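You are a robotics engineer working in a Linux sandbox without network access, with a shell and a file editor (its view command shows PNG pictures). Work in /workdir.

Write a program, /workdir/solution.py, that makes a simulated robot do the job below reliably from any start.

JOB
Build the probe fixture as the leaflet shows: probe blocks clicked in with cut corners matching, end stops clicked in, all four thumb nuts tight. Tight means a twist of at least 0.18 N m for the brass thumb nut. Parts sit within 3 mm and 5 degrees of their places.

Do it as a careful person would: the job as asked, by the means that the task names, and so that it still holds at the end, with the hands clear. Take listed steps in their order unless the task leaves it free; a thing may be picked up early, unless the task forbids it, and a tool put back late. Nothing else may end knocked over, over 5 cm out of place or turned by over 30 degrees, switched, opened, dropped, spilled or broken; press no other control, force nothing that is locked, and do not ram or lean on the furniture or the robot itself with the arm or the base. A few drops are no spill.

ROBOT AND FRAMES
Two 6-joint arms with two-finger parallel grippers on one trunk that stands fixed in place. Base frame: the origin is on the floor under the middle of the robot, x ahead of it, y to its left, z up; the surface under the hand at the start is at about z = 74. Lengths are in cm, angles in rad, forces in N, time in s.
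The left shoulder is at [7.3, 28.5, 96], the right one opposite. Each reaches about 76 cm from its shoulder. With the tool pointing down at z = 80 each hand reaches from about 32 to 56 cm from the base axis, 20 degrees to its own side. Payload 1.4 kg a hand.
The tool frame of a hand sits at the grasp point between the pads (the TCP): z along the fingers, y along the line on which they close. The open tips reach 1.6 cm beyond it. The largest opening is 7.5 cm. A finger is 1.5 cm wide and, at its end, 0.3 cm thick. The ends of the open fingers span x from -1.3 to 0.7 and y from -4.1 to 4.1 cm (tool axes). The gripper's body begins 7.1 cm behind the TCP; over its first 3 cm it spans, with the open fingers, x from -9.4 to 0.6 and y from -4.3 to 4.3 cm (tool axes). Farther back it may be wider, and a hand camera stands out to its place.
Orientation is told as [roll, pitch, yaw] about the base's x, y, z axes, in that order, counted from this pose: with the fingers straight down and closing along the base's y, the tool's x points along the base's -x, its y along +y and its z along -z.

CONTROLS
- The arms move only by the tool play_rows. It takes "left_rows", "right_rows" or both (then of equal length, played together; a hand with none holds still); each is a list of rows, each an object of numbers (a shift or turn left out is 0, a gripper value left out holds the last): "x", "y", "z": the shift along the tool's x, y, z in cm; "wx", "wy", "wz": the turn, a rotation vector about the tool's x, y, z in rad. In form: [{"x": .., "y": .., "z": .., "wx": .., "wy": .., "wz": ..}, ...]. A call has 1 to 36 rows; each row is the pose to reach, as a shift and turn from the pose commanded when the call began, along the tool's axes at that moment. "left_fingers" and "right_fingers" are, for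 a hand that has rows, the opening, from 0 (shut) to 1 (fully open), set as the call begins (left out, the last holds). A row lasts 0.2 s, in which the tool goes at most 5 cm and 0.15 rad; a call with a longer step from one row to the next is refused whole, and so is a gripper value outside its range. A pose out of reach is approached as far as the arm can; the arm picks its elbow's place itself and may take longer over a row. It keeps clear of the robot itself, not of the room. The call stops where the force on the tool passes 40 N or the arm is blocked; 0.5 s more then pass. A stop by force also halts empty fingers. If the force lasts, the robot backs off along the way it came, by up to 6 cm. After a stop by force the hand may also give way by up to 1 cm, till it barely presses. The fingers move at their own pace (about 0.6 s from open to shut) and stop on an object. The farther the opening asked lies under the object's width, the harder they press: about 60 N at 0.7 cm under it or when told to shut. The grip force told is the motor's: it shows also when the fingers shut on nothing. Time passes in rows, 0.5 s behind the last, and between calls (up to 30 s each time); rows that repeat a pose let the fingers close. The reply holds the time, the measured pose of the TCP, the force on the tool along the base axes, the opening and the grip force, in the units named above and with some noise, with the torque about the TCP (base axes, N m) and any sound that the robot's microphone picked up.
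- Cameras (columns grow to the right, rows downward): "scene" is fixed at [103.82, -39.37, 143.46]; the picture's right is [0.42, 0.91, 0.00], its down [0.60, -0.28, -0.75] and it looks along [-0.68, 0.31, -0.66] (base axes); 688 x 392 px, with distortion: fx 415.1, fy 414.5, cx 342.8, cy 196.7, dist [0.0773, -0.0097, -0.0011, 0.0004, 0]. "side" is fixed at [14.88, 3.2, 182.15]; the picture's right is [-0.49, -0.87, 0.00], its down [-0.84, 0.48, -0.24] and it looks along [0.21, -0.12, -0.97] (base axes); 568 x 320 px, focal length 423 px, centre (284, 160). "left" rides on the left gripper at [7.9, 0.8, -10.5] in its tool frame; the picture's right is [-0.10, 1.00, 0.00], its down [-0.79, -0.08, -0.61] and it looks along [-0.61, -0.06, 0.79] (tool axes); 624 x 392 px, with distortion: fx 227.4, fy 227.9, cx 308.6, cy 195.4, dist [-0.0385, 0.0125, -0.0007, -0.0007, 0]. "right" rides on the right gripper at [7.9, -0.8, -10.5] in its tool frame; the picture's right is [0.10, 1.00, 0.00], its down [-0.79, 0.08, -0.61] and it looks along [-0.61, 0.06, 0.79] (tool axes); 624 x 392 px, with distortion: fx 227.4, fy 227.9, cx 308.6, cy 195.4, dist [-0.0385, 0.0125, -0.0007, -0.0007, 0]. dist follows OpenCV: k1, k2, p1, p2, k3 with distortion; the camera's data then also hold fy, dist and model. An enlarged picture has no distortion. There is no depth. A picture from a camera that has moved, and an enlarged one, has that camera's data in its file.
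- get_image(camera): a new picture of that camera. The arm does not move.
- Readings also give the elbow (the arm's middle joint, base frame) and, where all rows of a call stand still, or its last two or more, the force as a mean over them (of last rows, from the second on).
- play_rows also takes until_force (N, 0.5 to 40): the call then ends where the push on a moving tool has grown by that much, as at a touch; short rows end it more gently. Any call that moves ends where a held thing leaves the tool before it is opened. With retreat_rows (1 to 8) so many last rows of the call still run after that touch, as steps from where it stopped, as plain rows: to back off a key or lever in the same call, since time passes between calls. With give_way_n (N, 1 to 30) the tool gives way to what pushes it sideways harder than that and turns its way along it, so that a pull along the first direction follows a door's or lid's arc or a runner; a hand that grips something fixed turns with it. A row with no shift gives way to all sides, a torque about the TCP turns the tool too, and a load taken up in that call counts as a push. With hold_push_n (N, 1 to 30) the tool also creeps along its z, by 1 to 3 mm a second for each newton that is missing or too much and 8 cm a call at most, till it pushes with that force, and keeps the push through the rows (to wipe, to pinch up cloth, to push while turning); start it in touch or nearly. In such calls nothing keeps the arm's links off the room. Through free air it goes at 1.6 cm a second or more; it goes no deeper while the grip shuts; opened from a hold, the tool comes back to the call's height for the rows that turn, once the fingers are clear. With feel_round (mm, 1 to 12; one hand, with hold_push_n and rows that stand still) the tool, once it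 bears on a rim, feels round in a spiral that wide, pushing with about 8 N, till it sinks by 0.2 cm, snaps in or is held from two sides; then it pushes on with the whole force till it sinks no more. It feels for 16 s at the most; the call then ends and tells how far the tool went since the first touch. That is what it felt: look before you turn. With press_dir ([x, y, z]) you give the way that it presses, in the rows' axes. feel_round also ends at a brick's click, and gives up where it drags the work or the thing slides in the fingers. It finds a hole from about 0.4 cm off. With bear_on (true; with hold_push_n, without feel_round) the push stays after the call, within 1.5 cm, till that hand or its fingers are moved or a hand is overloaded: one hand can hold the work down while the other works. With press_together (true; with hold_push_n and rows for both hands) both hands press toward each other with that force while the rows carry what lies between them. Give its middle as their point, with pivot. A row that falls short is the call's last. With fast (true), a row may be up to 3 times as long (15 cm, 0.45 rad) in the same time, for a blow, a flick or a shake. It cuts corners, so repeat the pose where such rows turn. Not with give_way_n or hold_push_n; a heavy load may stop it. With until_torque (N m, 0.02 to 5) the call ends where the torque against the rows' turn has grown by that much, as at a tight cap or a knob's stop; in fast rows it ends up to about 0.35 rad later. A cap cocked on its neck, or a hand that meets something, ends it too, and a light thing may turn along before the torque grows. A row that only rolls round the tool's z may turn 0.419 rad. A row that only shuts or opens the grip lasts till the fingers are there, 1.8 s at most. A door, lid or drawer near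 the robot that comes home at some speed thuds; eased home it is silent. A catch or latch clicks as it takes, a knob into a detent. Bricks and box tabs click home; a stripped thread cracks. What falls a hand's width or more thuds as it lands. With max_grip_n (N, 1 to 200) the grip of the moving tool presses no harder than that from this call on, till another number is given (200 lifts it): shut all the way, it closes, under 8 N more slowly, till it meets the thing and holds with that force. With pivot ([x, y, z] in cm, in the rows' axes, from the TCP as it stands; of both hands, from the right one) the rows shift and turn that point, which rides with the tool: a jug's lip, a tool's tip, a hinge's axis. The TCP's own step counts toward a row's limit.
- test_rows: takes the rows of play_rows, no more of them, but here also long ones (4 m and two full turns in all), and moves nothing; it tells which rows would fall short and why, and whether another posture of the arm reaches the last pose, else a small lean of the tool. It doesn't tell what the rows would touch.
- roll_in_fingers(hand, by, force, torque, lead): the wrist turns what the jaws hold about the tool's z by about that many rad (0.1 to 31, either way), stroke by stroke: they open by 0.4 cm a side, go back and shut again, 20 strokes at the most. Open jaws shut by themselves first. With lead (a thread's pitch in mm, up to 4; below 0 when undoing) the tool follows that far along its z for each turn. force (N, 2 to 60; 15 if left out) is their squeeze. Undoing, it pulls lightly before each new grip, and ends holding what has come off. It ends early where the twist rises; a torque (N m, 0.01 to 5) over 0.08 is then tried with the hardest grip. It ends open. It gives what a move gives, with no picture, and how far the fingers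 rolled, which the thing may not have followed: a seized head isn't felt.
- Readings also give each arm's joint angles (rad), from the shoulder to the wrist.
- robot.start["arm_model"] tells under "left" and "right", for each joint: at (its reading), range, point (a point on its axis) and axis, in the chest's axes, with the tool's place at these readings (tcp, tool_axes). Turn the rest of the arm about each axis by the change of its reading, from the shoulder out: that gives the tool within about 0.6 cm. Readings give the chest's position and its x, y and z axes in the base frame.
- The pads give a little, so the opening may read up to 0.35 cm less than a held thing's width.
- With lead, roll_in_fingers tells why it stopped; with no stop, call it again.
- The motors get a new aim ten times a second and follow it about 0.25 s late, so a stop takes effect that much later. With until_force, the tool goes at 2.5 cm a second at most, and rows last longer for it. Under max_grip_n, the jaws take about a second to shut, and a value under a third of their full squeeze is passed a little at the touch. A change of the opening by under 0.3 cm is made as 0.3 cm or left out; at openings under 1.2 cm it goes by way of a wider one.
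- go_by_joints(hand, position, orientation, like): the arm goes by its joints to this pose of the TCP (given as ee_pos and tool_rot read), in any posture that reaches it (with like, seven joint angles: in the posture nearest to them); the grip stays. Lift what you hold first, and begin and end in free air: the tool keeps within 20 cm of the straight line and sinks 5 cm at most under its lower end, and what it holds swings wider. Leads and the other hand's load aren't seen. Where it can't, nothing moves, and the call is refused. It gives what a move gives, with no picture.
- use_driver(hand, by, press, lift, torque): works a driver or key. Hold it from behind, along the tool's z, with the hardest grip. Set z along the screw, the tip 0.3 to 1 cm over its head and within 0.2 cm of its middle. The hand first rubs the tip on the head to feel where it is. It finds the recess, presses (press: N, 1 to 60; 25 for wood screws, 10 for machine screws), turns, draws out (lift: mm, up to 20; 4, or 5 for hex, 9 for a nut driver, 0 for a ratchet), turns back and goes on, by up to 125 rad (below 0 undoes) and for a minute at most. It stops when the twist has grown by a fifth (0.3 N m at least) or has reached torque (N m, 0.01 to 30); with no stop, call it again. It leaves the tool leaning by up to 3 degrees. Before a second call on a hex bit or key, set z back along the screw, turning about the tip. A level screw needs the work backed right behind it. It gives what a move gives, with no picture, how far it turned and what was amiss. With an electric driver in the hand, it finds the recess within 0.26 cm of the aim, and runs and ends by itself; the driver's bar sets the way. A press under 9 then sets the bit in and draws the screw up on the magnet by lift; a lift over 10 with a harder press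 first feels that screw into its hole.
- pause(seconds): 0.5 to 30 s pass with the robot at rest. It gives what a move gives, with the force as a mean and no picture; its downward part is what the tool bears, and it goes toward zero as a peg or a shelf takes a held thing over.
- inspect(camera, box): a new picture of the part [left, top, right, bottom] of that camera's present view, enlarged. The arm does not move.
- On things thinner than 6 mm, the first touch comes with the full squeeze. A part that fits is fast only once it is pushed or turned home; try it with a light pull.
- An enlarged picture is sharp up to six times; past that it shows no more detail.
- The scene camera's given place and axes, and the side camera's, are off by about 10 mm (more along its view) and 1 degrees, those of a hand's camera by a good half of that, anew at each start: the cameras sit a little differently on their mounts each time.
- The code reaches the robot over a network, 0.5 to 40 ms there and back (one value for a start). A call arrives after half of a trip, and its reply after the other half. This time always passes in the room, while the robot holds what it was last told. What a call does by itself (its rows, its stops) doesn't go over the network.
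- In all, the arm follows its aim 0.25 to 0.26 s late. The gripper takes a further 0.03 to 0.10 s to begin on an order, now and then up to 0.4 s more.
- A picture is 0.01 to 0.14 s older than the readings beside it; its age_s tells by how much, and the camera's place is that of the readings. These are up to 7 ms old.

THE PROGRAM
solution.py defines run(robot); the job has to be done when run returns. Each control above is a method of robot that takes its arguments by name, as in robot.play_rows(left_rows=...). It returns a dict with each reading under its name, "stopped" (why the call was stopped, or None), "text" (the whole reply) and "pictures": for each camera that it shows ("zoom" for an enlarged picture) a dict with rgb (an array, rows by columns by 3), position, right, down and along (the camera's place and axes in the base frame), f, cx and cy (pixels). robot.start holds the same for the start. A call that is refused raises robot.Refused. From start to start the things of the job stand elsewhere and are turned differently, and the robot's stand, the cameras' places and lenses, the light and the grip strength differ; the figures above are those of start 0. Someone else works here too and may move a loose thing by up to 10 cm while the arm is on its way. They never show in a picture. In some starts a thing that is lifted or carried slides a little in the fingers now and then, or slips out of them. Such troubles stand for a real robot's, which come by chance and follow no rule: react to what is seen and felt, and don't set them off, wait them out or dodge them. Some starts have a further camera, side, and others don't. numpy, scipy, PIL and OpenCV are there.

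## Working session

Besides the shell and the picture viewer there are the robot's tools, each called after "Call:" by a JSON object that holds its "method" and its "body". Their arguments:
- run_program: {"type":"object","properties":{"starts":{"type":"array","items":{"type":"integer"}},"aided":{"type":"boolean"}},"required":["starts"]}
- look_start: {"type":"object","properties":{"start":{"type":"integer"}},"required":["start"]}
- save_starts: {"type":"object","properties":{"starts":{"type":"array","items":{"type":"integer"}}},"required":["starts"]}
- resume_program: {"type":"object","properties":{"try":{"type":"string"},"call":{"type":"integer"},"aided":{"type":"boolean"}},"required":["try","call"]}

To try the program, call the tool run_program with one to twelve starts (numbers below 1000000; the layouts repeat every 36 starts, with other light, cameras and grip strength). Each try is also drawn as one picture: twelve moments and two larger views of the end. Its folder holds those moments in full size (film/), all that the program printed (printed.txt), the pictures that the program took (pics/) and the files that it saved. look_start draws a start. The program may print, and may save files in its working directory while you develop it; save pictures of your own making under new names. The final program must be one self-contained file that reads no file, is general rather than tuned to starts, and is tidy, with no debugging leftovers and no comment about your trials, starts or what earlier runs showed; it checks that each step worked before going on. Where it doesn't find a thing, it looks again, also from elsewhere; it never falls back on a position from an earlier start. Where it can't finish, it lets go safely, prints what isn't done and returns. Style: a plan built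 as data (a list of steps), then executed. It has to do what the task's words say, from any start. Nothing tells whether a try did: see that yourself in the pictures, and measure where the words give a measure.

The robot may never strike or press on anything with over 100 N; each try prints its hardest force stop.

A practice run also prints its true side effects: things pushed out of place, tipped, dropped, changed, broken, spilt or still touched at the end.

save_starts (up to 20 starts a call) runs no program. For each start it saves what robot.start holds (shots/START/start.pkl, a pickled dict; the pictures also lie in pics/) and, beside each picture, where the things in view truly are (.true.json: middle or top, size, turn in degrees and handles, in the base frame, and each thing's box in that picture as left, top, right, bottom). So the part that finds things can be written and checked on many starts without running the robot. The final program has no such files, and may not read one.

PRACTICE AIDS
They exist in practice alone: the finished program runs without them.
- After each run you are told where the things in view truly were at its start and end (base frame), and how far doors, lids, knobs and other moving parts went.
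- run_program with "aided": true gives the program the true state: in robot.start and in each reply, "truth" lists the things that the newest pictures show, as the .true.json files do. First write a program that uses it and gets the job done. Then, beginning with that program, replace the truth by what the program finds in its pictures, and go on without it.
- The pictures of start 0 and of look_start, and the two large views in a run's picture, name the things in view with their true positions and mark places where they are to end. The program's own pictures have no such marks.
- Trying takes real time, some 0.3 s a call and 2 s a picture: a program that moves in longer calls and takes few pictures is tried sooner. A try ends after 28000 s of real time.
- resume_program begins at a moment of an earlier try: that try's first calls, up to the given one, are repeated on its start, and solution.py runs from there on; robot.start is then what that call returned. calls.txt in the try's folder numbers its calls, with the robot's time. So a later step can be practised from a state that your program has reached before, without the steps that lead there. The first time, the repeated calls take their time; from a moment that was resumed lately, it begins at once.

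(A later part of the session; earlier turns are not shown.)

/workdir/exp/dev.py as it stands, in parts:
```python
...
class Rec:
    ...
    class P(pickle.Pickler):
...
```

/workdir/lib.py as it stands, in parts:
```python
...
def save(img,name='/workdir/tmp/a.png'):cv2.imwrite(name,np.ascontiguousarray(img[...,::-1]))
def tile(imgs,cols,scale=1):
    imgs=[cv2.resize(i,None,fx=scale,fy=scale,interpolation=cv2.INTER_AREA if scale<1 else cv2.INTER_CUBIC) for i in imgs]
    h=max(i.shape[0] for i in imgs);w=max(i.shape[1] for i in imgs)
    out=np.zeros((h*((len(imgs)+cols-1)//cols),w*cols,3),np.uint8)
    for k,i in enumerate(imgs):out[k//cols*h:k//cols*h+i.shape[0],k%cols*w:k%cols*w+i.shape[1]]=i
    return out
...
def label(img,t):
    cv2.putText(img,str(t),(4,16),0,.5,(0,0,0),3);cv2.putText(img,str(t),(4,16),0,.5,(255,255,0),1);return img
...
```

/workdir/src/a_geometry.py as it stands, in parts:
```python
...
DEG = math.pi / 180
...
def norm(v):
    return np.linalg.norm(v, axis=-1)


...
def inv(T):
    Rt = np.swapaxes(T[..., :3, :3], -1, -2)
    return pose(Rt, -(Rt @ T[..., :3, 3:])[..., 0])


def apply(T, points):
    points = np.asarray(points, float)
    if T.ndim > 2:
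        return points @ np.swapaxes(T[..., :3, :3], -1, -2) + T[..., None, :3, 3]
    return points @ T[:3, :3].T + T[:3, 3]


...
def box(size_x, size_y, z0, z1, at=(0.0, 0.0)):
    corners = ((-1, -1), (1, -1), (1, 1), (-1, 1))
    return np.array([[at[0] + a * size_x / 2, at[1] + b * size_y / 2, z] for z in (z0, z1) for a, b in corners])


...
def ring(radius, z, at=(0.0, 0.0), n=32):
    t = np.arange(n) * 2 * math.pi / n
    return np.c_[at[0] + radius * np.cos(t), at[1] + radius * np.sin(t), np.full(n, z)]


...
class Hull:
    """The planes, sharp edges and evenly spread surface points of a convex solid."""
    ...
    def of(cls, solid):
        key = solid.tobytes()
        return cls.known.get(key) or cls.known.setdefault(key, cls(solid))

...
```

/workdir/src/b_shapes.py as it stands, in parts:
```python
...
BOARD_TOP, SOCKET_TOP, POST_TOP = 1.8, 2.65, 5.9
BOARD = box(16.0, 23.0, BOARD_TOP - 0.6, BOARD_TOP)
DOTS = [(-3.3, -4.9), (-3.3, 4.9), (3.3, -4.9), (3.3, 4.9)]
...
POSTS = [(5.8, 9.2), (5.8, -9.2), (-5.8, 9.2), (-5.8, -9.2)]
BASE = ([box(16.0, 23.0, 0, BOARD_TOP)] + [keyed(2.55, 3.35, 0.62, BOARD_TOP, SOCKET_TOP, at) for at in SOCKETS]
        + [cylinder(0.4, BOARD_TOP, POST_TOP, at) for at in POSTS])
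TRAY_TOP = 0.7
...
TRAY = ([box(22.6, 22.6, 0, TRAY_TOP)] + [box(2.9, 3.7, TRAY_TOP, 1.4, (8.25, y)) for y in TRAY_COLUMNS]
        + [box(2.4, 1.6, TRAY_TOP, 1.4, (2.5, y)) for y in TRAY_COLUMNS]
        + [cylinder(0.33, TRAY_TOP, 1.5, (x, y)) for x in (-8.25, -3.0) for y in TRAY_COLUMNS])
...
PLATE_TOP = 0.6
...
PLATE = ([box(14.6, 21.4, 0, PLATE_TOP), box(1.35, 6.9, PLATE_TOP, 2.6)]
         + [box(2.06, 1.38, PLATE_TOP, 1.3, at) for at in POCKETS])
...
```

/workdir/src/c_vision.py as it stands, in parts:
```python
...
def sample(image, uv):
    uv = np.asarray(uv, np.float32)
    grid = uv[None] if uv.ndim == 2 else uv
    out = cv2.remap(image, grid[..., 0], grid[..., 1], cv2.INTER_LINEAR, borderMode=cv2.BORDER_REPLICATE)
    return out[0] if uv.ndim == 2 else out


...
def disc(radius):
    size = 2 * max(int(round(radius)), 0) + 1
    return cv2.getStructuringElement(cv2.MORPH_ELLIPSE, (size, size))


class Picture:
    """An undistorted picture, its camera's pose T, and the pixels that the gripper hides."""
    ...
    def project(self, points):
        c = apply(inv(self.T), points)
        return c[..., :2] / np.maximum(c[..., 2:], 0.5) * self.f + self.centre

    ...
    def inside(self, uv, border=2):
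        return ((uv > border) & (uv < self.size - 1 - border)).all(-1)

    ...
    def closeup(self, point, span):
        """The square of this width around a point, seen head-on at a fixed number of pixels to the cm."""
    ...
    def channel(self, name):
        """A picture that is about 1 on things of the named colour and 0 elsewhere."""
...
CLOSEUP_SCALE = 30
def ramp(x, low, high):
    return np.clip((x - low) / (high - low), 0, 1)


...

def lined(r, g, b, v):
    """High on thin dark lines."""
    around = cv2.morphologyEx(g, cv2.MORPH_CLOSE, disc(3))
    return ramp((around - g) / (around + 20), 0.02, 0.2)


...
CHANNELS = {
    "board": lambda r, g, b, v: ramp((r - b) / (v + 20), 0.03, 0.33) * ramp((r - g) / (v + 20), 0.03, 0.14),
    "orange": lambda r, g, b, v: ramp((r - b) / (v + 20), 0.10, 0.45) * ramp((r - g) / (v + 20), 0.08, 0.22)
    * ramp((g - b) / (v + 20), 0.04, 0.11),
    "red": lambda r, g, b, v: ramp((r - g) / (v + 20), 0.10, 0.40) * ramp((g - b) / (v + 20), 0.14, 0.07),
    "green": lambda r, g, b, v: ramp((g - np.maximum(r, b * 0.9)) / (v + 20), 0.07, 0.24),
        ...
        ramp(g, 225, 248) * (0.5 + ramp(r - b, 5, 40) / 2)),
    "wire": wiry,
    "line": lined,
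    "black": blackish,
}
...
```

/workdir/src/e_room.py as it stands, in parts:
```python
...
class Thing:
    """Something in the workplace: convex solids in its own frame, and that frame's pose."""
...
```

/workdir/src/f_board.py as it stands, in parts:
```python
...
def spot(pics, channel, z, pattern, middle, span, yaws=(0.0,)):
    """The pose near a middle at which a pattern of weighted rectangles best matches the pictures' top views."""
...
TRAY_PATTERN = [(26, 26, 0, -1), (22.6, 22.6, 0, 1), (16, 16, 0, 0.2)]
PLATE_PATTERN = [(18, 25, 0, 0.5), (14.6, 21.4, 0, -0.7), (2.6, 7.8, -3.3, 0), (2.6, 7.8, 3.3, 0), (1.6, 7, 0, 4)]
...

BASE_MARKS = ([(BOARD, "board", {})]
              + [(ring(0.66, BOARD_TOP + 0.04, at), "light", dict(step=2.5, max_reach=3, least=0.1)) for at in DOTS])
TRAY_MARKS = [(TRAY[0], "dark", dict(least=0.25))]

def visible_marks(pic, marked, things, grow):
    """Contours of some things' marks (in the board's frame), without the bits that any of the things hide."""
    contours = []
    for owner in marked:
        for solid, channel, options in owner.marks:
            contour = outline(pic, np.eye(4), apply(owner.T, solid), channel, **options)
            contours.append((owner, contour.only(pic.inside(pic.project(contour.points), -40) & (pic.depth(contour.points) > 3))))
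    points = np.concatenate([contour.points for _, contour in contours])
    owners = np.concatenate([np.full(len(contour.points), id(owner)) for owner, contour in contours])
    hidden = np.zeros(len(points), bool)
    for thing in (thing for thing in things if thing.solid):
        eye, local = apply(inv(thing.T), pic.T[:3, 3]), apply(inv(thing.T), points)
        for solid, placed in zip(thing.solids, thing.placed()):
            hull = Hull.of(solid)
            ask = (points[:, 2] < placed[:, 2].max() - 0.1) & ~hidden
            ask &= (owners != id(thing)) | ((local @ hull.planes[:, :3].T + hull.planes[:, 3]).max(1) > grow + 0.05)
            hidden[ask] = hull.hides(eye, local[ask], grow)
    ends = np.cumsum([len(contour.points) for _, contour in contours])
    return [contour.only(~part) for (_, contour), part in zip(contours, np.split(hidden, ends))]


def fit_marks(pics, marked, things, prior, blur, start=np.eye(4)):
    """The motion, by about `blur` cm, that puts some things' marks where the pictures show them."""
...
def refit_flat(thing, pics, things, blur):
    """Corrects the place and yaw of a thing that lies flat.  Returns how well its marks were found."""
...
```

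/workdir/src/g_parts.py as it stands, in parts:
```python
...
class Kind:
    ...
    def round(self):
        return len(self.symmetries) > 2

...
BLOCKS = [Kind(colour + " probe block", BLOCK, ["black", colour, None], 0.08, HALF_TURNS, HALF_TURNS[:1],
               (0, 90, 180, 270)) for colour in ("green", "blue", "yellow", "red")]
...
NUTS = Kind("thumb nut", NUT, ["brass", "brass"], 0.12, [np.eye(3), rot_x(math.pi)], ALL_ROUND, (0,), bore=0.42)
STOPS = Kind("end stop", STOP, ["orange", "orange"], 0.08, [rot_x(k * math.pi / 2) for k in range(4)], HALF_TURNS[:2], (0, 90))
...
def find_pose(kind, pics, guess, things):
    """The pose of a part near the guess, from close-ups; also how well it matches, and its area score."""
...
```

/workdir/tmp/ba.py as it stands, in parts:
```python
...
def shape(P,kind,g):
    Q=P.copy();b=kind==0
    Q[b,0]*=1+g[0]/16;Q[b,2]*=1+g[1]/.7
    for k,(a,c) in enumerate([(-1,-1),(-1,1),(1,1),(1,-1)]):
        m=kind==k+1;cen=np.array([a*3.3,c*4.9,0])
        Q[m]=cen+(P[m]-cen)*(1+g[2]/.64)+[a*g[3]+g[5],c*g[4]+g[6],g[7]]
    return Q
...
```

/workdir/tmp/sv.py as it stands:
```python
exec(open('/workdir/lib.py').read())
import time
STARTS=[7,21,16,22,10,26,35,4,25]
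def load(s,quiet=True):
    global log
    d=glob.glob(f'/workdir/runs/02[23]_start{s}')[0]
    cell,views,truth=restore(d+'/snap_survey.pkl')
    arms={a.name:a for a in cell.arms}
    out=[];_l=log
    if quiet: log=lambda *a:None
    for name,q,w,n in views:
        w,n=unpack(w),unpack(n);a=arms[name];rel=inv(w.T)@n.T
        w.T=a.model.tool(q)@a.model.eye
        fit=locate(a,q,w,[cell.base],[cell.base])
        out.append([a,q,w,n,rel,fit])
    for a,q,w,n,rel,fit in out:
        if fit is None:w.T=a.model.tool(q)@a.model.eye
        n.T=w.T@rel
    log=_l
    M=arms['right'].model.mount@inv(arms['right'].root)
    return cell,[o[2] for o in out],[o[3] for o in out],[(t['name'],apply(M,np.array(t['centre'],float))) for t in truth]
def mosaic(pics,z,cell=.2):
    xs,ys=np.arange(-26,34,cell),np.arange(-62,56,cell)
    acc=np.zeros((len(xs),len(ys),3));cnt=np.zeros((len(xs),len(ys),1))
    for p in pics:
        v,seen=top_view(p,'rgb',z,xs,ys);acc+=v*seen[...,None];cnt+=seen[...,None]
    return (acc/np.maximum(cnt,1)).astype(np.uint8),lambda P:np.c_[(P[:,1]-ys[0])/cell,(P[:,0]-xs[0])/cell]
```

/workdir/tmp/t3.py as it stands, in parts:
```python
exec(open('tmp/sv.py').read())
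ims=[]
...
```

View /workdir/tmp/a.png

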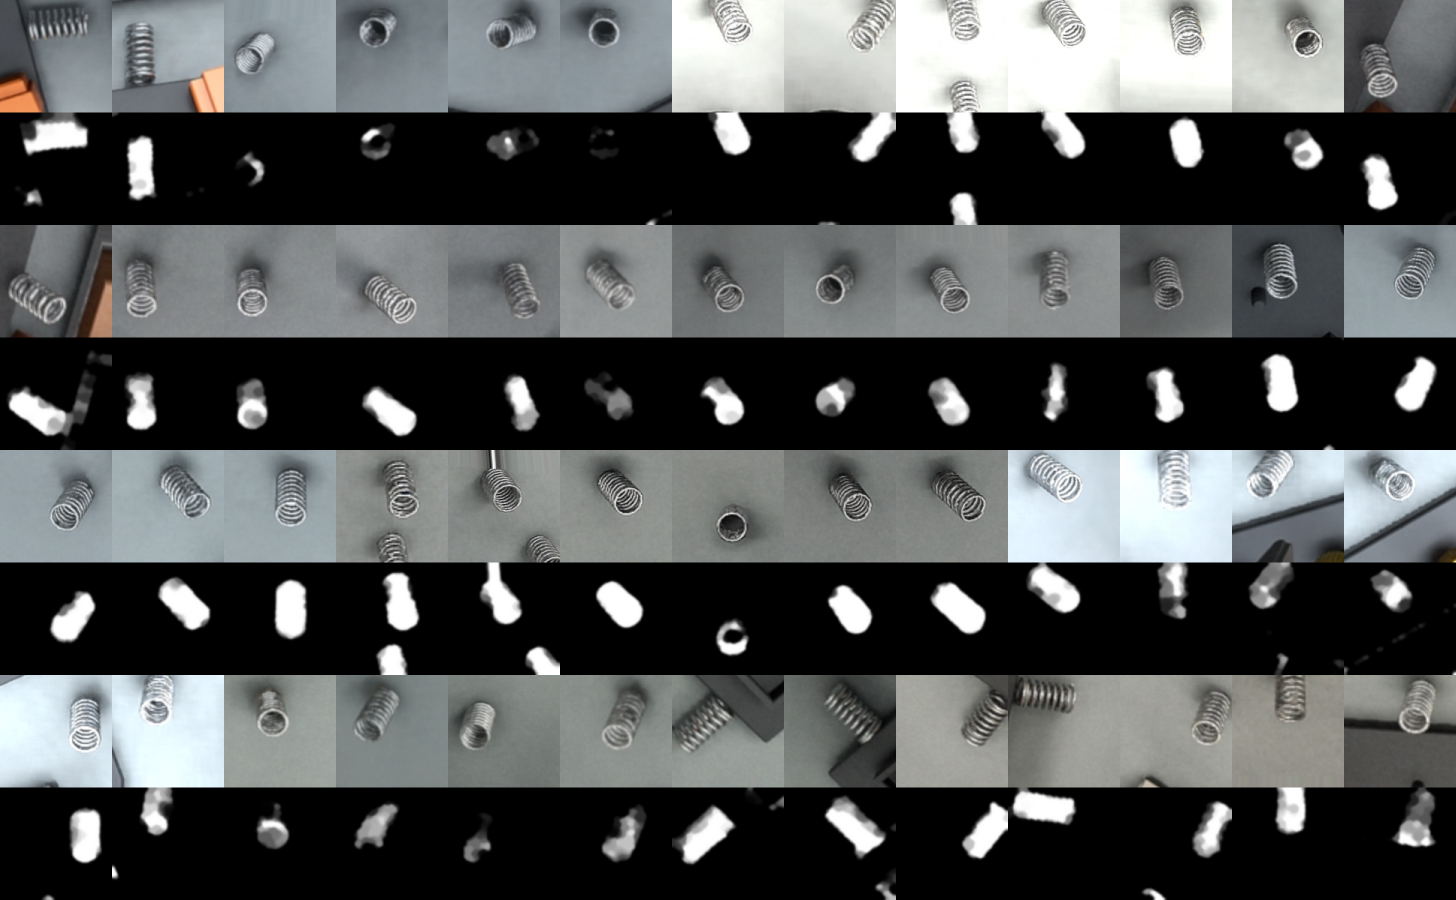

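```bash
cd /workdir && rm -f tmp/a.png && cat > tmp/t4.py <<'E'
exec(open('tmp/sv.py').read())
def wiry(r, g, b, v, scale=CLOSEUP_SCALE):
    grey = (r + g + b) / 3
    high, low = (cv2.morphologyEx(grey, op, disc(0.2 * scale)) for op in (cv2.MORPH_CLOSE, cv2.MORPH_OPEN))
    lines = ramp((high - low) / (high + 40), 0.045, 0.12)
    lines = cv2.morphologyEx(cv2.morphologyEx(lines, cv2.MORPH_CLOSE, disc(0.3 * scale)), cv2.MORPH_OPEN, disc(0.22 * scale))
    return cv2.GaussianBlur(lines, (0, 0), 0.04 * scale)
CHANNELS['wire']=wiry
ims=[]
if not os.path.exists('tmp/springcrops.pkl'):
  C=[]
  for s in STARTS:
    cell,wide,near,truth=load(s)
    for n,X in [t for t in truth if 'spring' in t[0]][:3]:
        C+=[(p.closeup(X,5).rgb) for p in near if p.inside(p.project(X),25)][:2]
  pickle.dump(C,open('tmp/springcrops.pkl','wb'))
for rgb in pickle.load(open('tmp/springcrops.pkl','rb')):
    c=Picture(dict(rgb=rgb,f=1,cx=0,cy=0),np.eye(4))
    ims.append(np.vstack([c.rgb,np.repeat((c.channel('wire')*255).astype(np.uint8)[...,None],3,2)]))
save(tile(ims[:52],13,.75))
E
OMP_NUM_THREADS=1 python3 tmp/t4.py
```

```text
(no output)
```

View /workdir/tmp/a.png

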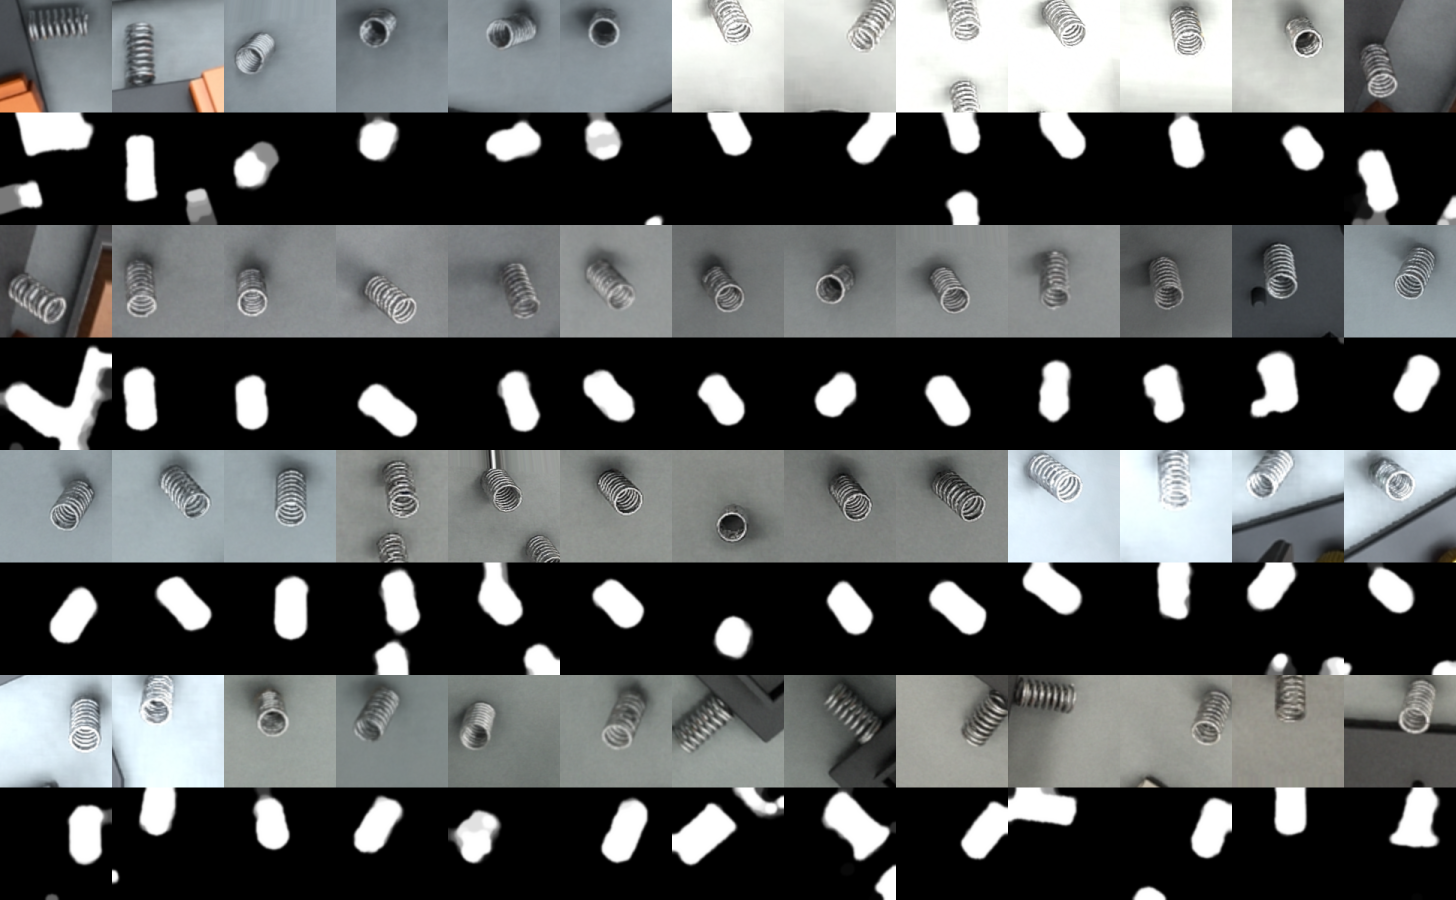

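```bash
cd /workdir && python3 - <<'E'
p='src/c_vision.py';s=open(p).read()
a=s.index('def wiry(');b=s.index('def lined(')
s=s[:a]+'''def wiry(r, g, b, v, scale=CLOSEUP_SCALE):
    """High where a picture with so many pixels to the cm is dense with thin lines."""
    grey = (r + g + b) / 3
    high, low = (cv2.morphologyEx(grey, op, disc(0.17 * scale)) for op in (cv2.MORPH_CLOSE, cv2.MORPH_OPEN))
    contrast = (high - low) / (high + 40)
    usual = cv2.dilate(cv2.GaussianBlur(contrast, (0, 0), 0.2 * scale), np.ones((int(1.4 * scale),) * 2))
    lines = ramp(contrast / np.clip(0.6 * usual, 0.1, 0.3), 0.42, 1.0)
    lines = cv2.morphologyEx(cv2.morphologyEx(lines, cv2.MORPH_CLOSE, disc(0.3 * scale)), cv2.MORPH_OPEN, disc(0.2 * scale))
    return cv2.GaussianBlur(lines, (0, 0), 0.04 * scale)


'''+s[b:]
s=s.replace('''    "wire": wiry,\n''','''    "wire": wiry,\n    "distant wire": functools.partial(wiry, scale=17),\n''')
open(p,'w').write(s)
E
cat > tmp/t5.py <<'E'
exec(open('tmp/sv.py').read())
for s in [int(a) for a in sys.argv[1:]]:
    cell,wide,near,truth=load(s)
    tray=Thing('tray',TRAY,spot(wide,'dark',TRAY_TOP,TRAY_PATTERN,(0,-25),(10,10),np.arange(-15,16,3)*DEG),marks=TRAY_MARKS)
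    refit_flat(tray,wide,[cell.base,tray],.5)
    for n,X in truth:
        if not any(w in n for w in('yellow','nut','stop')):continue
        ps=sorted([p for p in near if p.inside(p.project(X),35) and not sample(p.hidden,p.project(X)[None])[0]],key=lambda p:norm(p.T[:3,3]-X))[:2]
        if not ps:continue
        X=X.copy()
        crops=[p.closeup(X,8) for p in ps];out=[];t=time.time()
        for kind in(BLOCKS[2],NUTS,STOPS):
            T,fit,score,fill=find_pose(kind,crops,X,[cell.base,tray]);out.append(f'{score:5.1f} m{fit.matched:.2f} f{fill:.2f}')
        c=crops[0];r,g,b=cv2.split(c.channel('rgb'));m=np.maximum(c.channel('brass'),c.channel('orange'))*((r-b)>40);m[:60]=m[-60:]=0;m[:,:60]=m[:,-60:]=0
        print(s,n[:12].ljust(12),len(ps),' | '.join(out),'hue %.2f'%np.median(((g-b)/(r-b+1e-3))[m>.5]),round(time.time()-t,1))
E
OMP_NUM_THREADS=1 python3 tmp/t5.py 21 16 > tmp/o1.txt & OMP_NUM_THREADS=1 python3 tmp/t5.py 7 22 35 > tmp/o2.txt; wait; cat tmp/o1.txt tmp/o2.txt
```

```text
flat tray 0.78 703 [ -2.03 -27.44   0.02  -0.    -0.01   0.03]
21 yellow probe 2  16.6 m0.83 f0.98 |   8.1 m0.17 f1.00 |   3.0 m0.38 f0.41 hue 0.69 1.9
21 brass thumb  2   1.7 m0.18 f0.48 |  10.1 m0.66 f0.88 |   3.1 m0.29 f0.51 hue 0.72 1.7
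21 orange end s 2   0.9 m0.24 f0.53 |   2.7 m0.22 f0.55 |   8.0 m0.88 f0.70 hue 0.56 1.7
21 brass thumb  1   3.6 m0.34 f0.64 |   8.4 m0.88 f0.91 |   1.1 m0.33 f0.35 hue 0.99 1.0
21 orange end s 1   4.1 m0.47 f0.73 |   1.9 m0.57 f0.60 |   4.7 m0.79 f0.20 hue 0.84 1.0
21 brass thumb  2   5.4 m0.22 f0.78 |  11.4 m0.76 f0.95 |   3.0 m0.23 f0.54 hue 0.68 1.9
21 orange end s 1   1.5 m0.25 f0.43 |   0.6 m0.23 f0.53 |   8.4 m1.00 f0.96 hue 0.59 1.0
21 brass thumb  2   5.7 m0.18 f0.61 |  12.8 m0.89 f0.97 |   6.3 m0.34 f0.84 hue 0.67 1.7
flat tray 0.58 489 [ -2.05 -27.49   0.02   0.03   0.02  -0.04]
16 yellow probe 2  15.7 m0.83 f0.98 |   8.1 m0.22 f0.99 |   5.1 m0.23 f0.76 hue 0.70 1.7
16 brass thumb  2   3.9 m0.16 f0.53 |   9.6 m0.52 f0.95 |   4.4 m0.23 f0.69 hue 0.67 1.8
16 orange end s 2  -3.7 m0.05 f0.00 |  -2.9 m0.08 f0.14 |   8.4 m0.50 f0.89 hue 0.30 1.8
16 brass thumb  2   4.8 m0.19 f0.64 |  10.2 m0.69 f0.89 |   3.0 m0.32 f0.64 hue 0.70 1.8
16 orange end s 2 -10.8 m0.06 f0.00 |  -2.6 m0.13 f0.15 |  10.1 m0.92 f0.99 hue 0.31 1.7
16 brass thumb  2   5.4 m0.22 f0.63 |  10.8 m0.76 f0.88 |   5.3 m0.41 f0.71 hue 0.70 2.0
16 orange end s 2  -3.9 m0.05 f0.00 |  -1.1 m0.10 f0.15 |  10.6 m0.93 f0.99 hue 0.29 1.7
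16 brass thumb  2   4.9 m0.28 f0.72 |  11.9 m0.86 f0.94 |   5.1 m0.28 f0.81 hue 0.67 1.7
flat tray 0.62 464 [ -2.   -28.02  -0.01  -0.02  -0.04  -0.06]
7 yellow probe 2  14.9 m0.68 f0.96 |   8.3 m0.13 f0.98 |   1.4 m0.27 f0.34 hue 0.87 2.1
7 brass thumb  2  -2.2 m0.11 f0.32 |   5.8 m0.80 f0.49 |   0.4 m0.25 f0.15 hue 0.70 1.6
7 orange end s 2  -4.4 m0.03 f0.01 |   1.8 m0.33 f0.44 |   8.7 m0.72 f0.78 hue 0.45 1.8
7 brass thumb  2   2.4 m0.18 f0.43 |  10.3 m0.77 f0.82 |   1.5 m0.30 f0.37 hue 1.14 1.8
7 orange end s 2  -2.6 m0.00 f0.01 |   1.7 m0.37 f0.38 |   8.0 m0.99 f0.69 hue 0.39 1.6
7 brass thumb  2   1.8 m0.26 f0.54 |   9.2 m0.76 f0.75 |   1.5 m0.25 f0.29 hue 0.64 2.0
7 orange end s 2  -4.9 m0.08 f0.01 |   0.8 m0.23 f0.30 |   8.0 m0.94 f0.76 hue 0.37 1.7
7 brass thumb  2   3.8 m0.14 f0.58 |  12.3 m0.89 f0.94 |   3.7 m0.29 f0.66 hue 0.71 1.7
flat tray 0.66 534 [ -1.97 -27.44   0.03   0.    -0.02   0.27]
22 yellow probe 1   6.0 m0.42 f0.97 |   5.2 m0.27 f0.90 |   2.4 m0.00 f1.00 hue 0.71 0.9
22 brass thumb  2   3.9 m0.27 f0.75 |  11.5 m0.82 f0.91 |   0.9 m0.21 f0.25 hue 0.85 1.7
22 orange end s 2  -3.1 m0.14 f0.00 |  -0.3 m0.23 f0.20 |   9.4 m0.92 f0.96 hue 0.33 1.6
22 brass thumb  2   6.3 m0.32 f0.80 |  11.6 m0.81 f0.91 |   3.3 m0.39 f0.64 hue 0.73 1.8
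22 orange end s 2 -10.2 m0.00 f0.00 |  -1.4 m0.00 f0.12 |  10.7 m0.94 f0.98 hue 0.33 1.3
22 brass thumb  2   5.0 m0.24 f0.73 |  10.5 m0.71 f0.89 |   4.3 m0.26 f0.64 hue 0.77 1.9
22 orange end s 2  -5.0 m0.00 f0.00 |  -1.5 m0.05 f0.14 |  10.7 m0.98 f0.99 hue 0.32 1.6
22 brass thumb  1   3.1 m0.28 f0.71 |   5.1 m0.40 f0.76 |   3.0 m0.27 f0.60 hue 0.71 0.9
flat tray 0.72 558 [ -1.67 -28.95   0.     0.01   0.02  -0.12]
35 yellow probe 2  16.6 m0.86 f0.97 |   8.8 m0.19 f1.00 |   1.2 m0.36 f0.20 hue 0.89 1.7
35 brass thumb  2   1.5 m0.20 f0.38 |   9.2 m0.66 f0.80 |   3.0 m0.36 f0.41 hue 0.73 1.7
35 orange end s 2  -0.9 m0.23 f0.31 |   2.2 m0.15 f0.47 |   6.9 m0.93 f0.48 hue 0.72 1.8
35 brass thumb  1   3.8 m0.24 f0.61 |   8.1 m0.89 f0.88 |   1.5 m0.20 f0.30 hue 1.00 0.9
35 orange end s 2  -0.5 m0.15 f0.35 |   3.7 m0.29 f0.54 |  -0.2 m0.22 f0.05 hue 0.59 1.7
35 brass thumb  2   3.0 m0.24 f0.53 |  10.2 m0.68 f0.87 |   0.6 m0.18 f0.22 hue 1.00 1.9
35 orange end s 2  -1.9 m0.07 f0.08 |   4.0 m0.36 f0.56 |   9.9 m1.00 f0.99 hue 0.45 1.8
35 brass thumb  2   4.5 m0.22 f0.61 |  10.7 m0.75 f0.92 |   3.0 m0.41 f0.49 hue 0.78 1.8
```

```bash
cd /workdir && rm -f tmp/a.png && cat > tmp/t6.py <<'E'
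exec(open('tmp/sv.py').read())
ims=[]
for s in (16,22,25,4):
    cell,wide,near,truth=load(s)
    plate=Thing('plate',PLATE,spot(wide,'dark',PLATE_TOP,PLATE_PATTERN,(-2,32),(16,14),np.arange(0,180,5)*DEG),marks=[(PLATE[0],'light',dict(least=0.08))])
    refit_flat(plate,wide,[plate],.5)
    p=max(near,key=lambda p:p.inside(p.project(apply(plate.T,Hull.of(PLATE[0]).points))).mean())
    fit=fit_marks([p],[plate],[plate],np.eye(6)*np.r_[1,1,1,3000,3000,3000],.3);print(fit.matched,fit.count)
    T=fit.T@plate.T
    g=np.stack(np.meshgrid(np.arange(-11.5,11.5,1/30),np.arange(-8,8,1/30)),-1)[...,::-1]
    im=sample(p.rgb,p.project(apply(T,np.concatenate([g,np.full(g.shape[:2]+(1,),PLATE_TOP)],-1).reshape(-1,3))).reshape(*g.shape[:2],2)).copy()
    to=lambda P:((P[:,1::-1]+[11.5,8])*30*16).astype(np.int32)
    for so in [box(14.6,21.4,0,0)[:4]]+[box(2.6,8.0,0,0,(x,0))[:4] for x in(-3.3,3.3)]+[ring(.5,0,at) for at in POSTS]+[s_[:4] for s_ in PLATE[1:]]:
        cv2.polylines(im,[to(so)],True,(255,0,255),1,cv2.LINE_AA,4)
    ims.append(label(im,f'{s} {apply(inv(T),p.T[:3,3])}'))
save(tile(ims,2))
E
OMP_NUM_THREADS=1 python3 tmp/t6.py; grep -h "F \|down\|above" runs/017_start0/log.txt | cut -c1-150 | head -24
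```

```text
flat plate 0.81 474 [  1.33  32.51   0.01  -0.     0.06 125.82]
0.9844961240310077 127
flat plate 0.71 431 [-7.27 29.78  0.03 -0.    0.02  9.37]
0.9934640522875817 152
flat plate 0.73 393 [-0.13 33.59  0.01  0.    0.04 18.9 ]
0.9904306220095693 207
flat plate 0.58 400 [-8.   25.43  0.04 -0.02 -0.03 65.04]
0.9933774834437086 150
[11 61s] gripped tool [  5.93 -22.33   4.12] rot [0.16 0.47 1.22] aim-read [ 0.14 -0.03  0.17] F [-0.15 -0.01 -0.08] M [0.03, -0.04, 0.0] w 3.3 60.2 s
[12 62s] lifted tool [  5.8  -22.36   8.53] rot [0.21 0.74 1.22] aim-read [ 0.23 -0.07  0.43] F [ 0.1 -0.1  0.4] M [-0.02, -0.02, -0.01] w 3.3 59.9 st
[23 70s] above [-1.7 -1.3  7.6 -0.1  0.3  0. ] F [-6.2 -4.4  0.1] w 3.3 []
[23 70s] SNAP above call 23
[24 72s] down [-1.5  1.6  3.8  0.2  0.1  0.2] F [ 2.   0.8 -0.2] w 3.3 []
[25 73s] F 2 [-1.2  1.3  2.6  0.3 -0.1  0.2] F [2.2 1.3 2.1] w 3.3 []
[26 74s] F 4 [-1.5  2.2  2.4  0.3 -0.3  0.3] F [4.8 4.7 2.8] w 3.3 []
[28 75s] F 7 [-1.2  1.6  0.7  0.3 -0.6  0.4] F [0.9 1.1 6.1] w 3.3 []
[29 76s] F 10 [-1.2  1.5  0.2  0.3 -0.8  0.4] F [2.  1.3 8.4] w 3.3 []
[30 77s] F 14 [-1.5  1.  -1.9  0.2 -1.1  0.3] F [ 1.8  2.1 14.1] w 3.3 ['heard: snap']
[31 78s] F 18 [-2.   1.2 -3.1 -0.  -1.4  0.4] F [-1.8 -2.7 16.9] w 3.3 []
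[32 80s] F 22 [-2.4  1.3 -3.8 -0.  -1.4  0.5] F [ 1.1  0.8 21.5] w 3.3 []
[33 81s] F 26 [-2.8  1.9 -4.9 -0.  -1.4  0.5] F [-1.1 -0.8 25.9] w 3.3 []
[34 82s] F 30 [-4.4  0.8 -6.7 -0.4 -1.1  0.7] F [-0.7 -2.1 28.8] w 3.3 []
[36 84s] relaxed [-2.8  2.4  1.   0.2 -1.4  0.5] F [1.3 1.2 0. ] w 3.3 []
[37 84s] sighted [-1.6  0.5  0.6  0.1 -1.2  0.3] F [1.3 1.2 0. ] w 3.3 []
[38 84s] refit [-1.9  0.3  1.3  0.1 -0.8  0.3] F [1.3 1.2 0. ] w 3.3 []
[50 110s] gripped tool [-15.96  -4.82   2.21] rot [ -9.65   2.16 151.04] aim-read [-0.03 -0.19 -0.29] F [-0.52 -0.54  1.12] M [0.0, 0.01, -0.02] w 1.3
[51 112s] lifted tool [-15.97  -4.96   6.62] rot [ -9.6    2.26 151.32] aim-read [0.14 0.22 0.33] F [ 0.3  0.8 -0.4] M [-0.01, 0.03, 0.0] w 1.35 7.9 s
[59 117s] above [ 0.5 -0.4  4.6  0.  -0.1  0.2] F [ 0.9  0.8 -0.6] w 1.35 []
[61 118s] down -0.5 [ 0.   0.  -5.5  0.   0.2 -0.2] F [ 0.4 -0.2  0.5] w 1.35 []
[62 119s] down -1.5 [  0.2   1.4 -15.4  -0.1  -0.1   0.1] F [1.3 0.2 0.9] w 1.35 []
[63 120s] down -3.8 [ -0.5   1.1 -38.5  -0.1   0.2   0.1] F [-0.1 -0.6  0.2] w 1.35 []
[75 143s] gripped tool [ -9.1  -15.76   3.03] rot [-0.35 -0.42  0.94] aim-read [-0.09 -0.08 -0.26] F [ 0.15 -0.51  0.72] M [0.04, -0.04, 0.01] w 2.48 
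```

View /workdir/tmp/a.png

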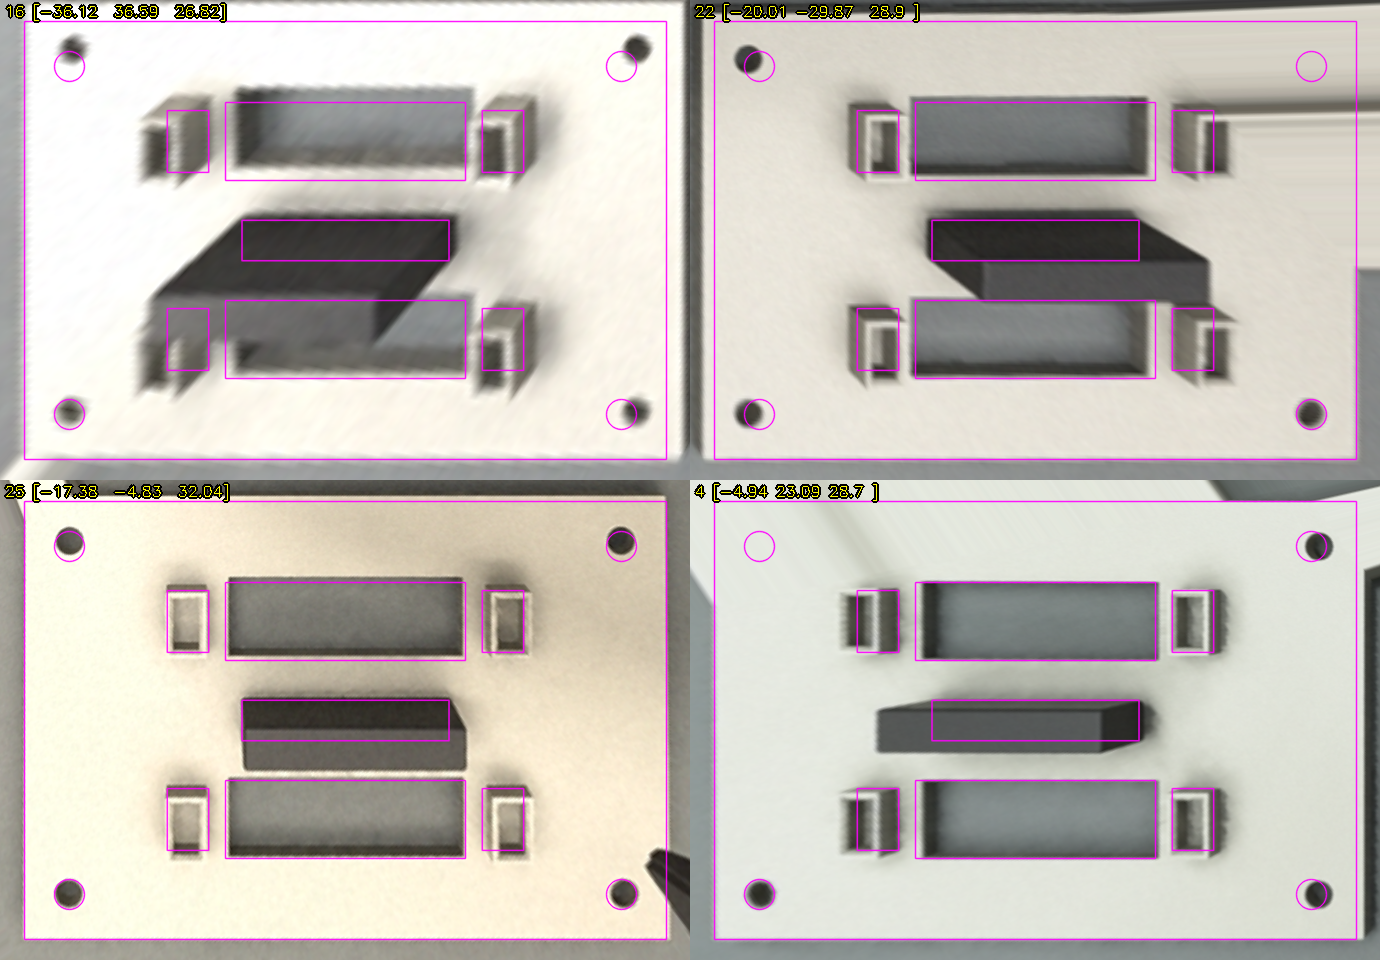

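```bash
cd /workdir && rm -f tmp/a.png && python3 - <<'E'
p='src/f_board.py';s=open(p).read()
a=s.index('BASE_MARKS = ');b=s.index('def visible_marks')
s=s[:a]+'''BASE_MARKS = ([(BOARD, "board", {})] + [(solid, "dark", dict(max_reach=8, least=0.4)) for solid in BASE[1:5]]
              + [(ring(0.66, BOARD_TOP + 0.04, at), "light", dict(step=2.5, max_reach=3, least=0.1)) for at in DOTS])
TRAY_MARKS = [(TRAY[0], "dark", dict(least=0.25))]
PLATE_MARKS = ([(PLATE[0][4:], "light", dict(least=0.08)), (PLATE[1], "dark", dict(least=0.4))]
               + [(box(2.6, 7.8, PLATE_TOP, PLATE_TOP, (x, 0)), "dark", dict(least=0.15)) for x in (-3.3, 3.3)]
               + [(ring(0.46, PLATE_TOP, at), "dark", dict(step=2.5, max_reach=5, least=0.15)) for at in POSTS])


'''+s[b:]
open(p,'w').write(s)
s=open('tmp/t6.py').read()
s=s.replace("marks=[(PLATE[0],'light',dict(least=0.08))]","marks=PLATE_MARKS").replace("2.6,8.0","2.6,7.8").replace("ring(.5,","ring(.46,").replace("(16,22,25,4)","(26,22,25,4)")
open('tmp/t6.py','w').write(s)
E
OMP_NUM_THREADS=1 python3 tmp/t6.py
```

```text
flat plate 0.88 1457 [-1.85 36.64 -0.06  0.01 -0.03 54.91]
1.0 448
flat plate 0.91 1397 [-7.27 29.72  0.03  0.    0.03  9.26]
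0.9388379204892966 307
flat plate 0.92 1145 [-0.22 33.55  0.03 -0.01  0.01 18.87]
1.0 447
flat plate 0.88 1361 [-8.03 25.44  0.04 -0.01 -0.04 65.03]
0.9974160206718347 386
```

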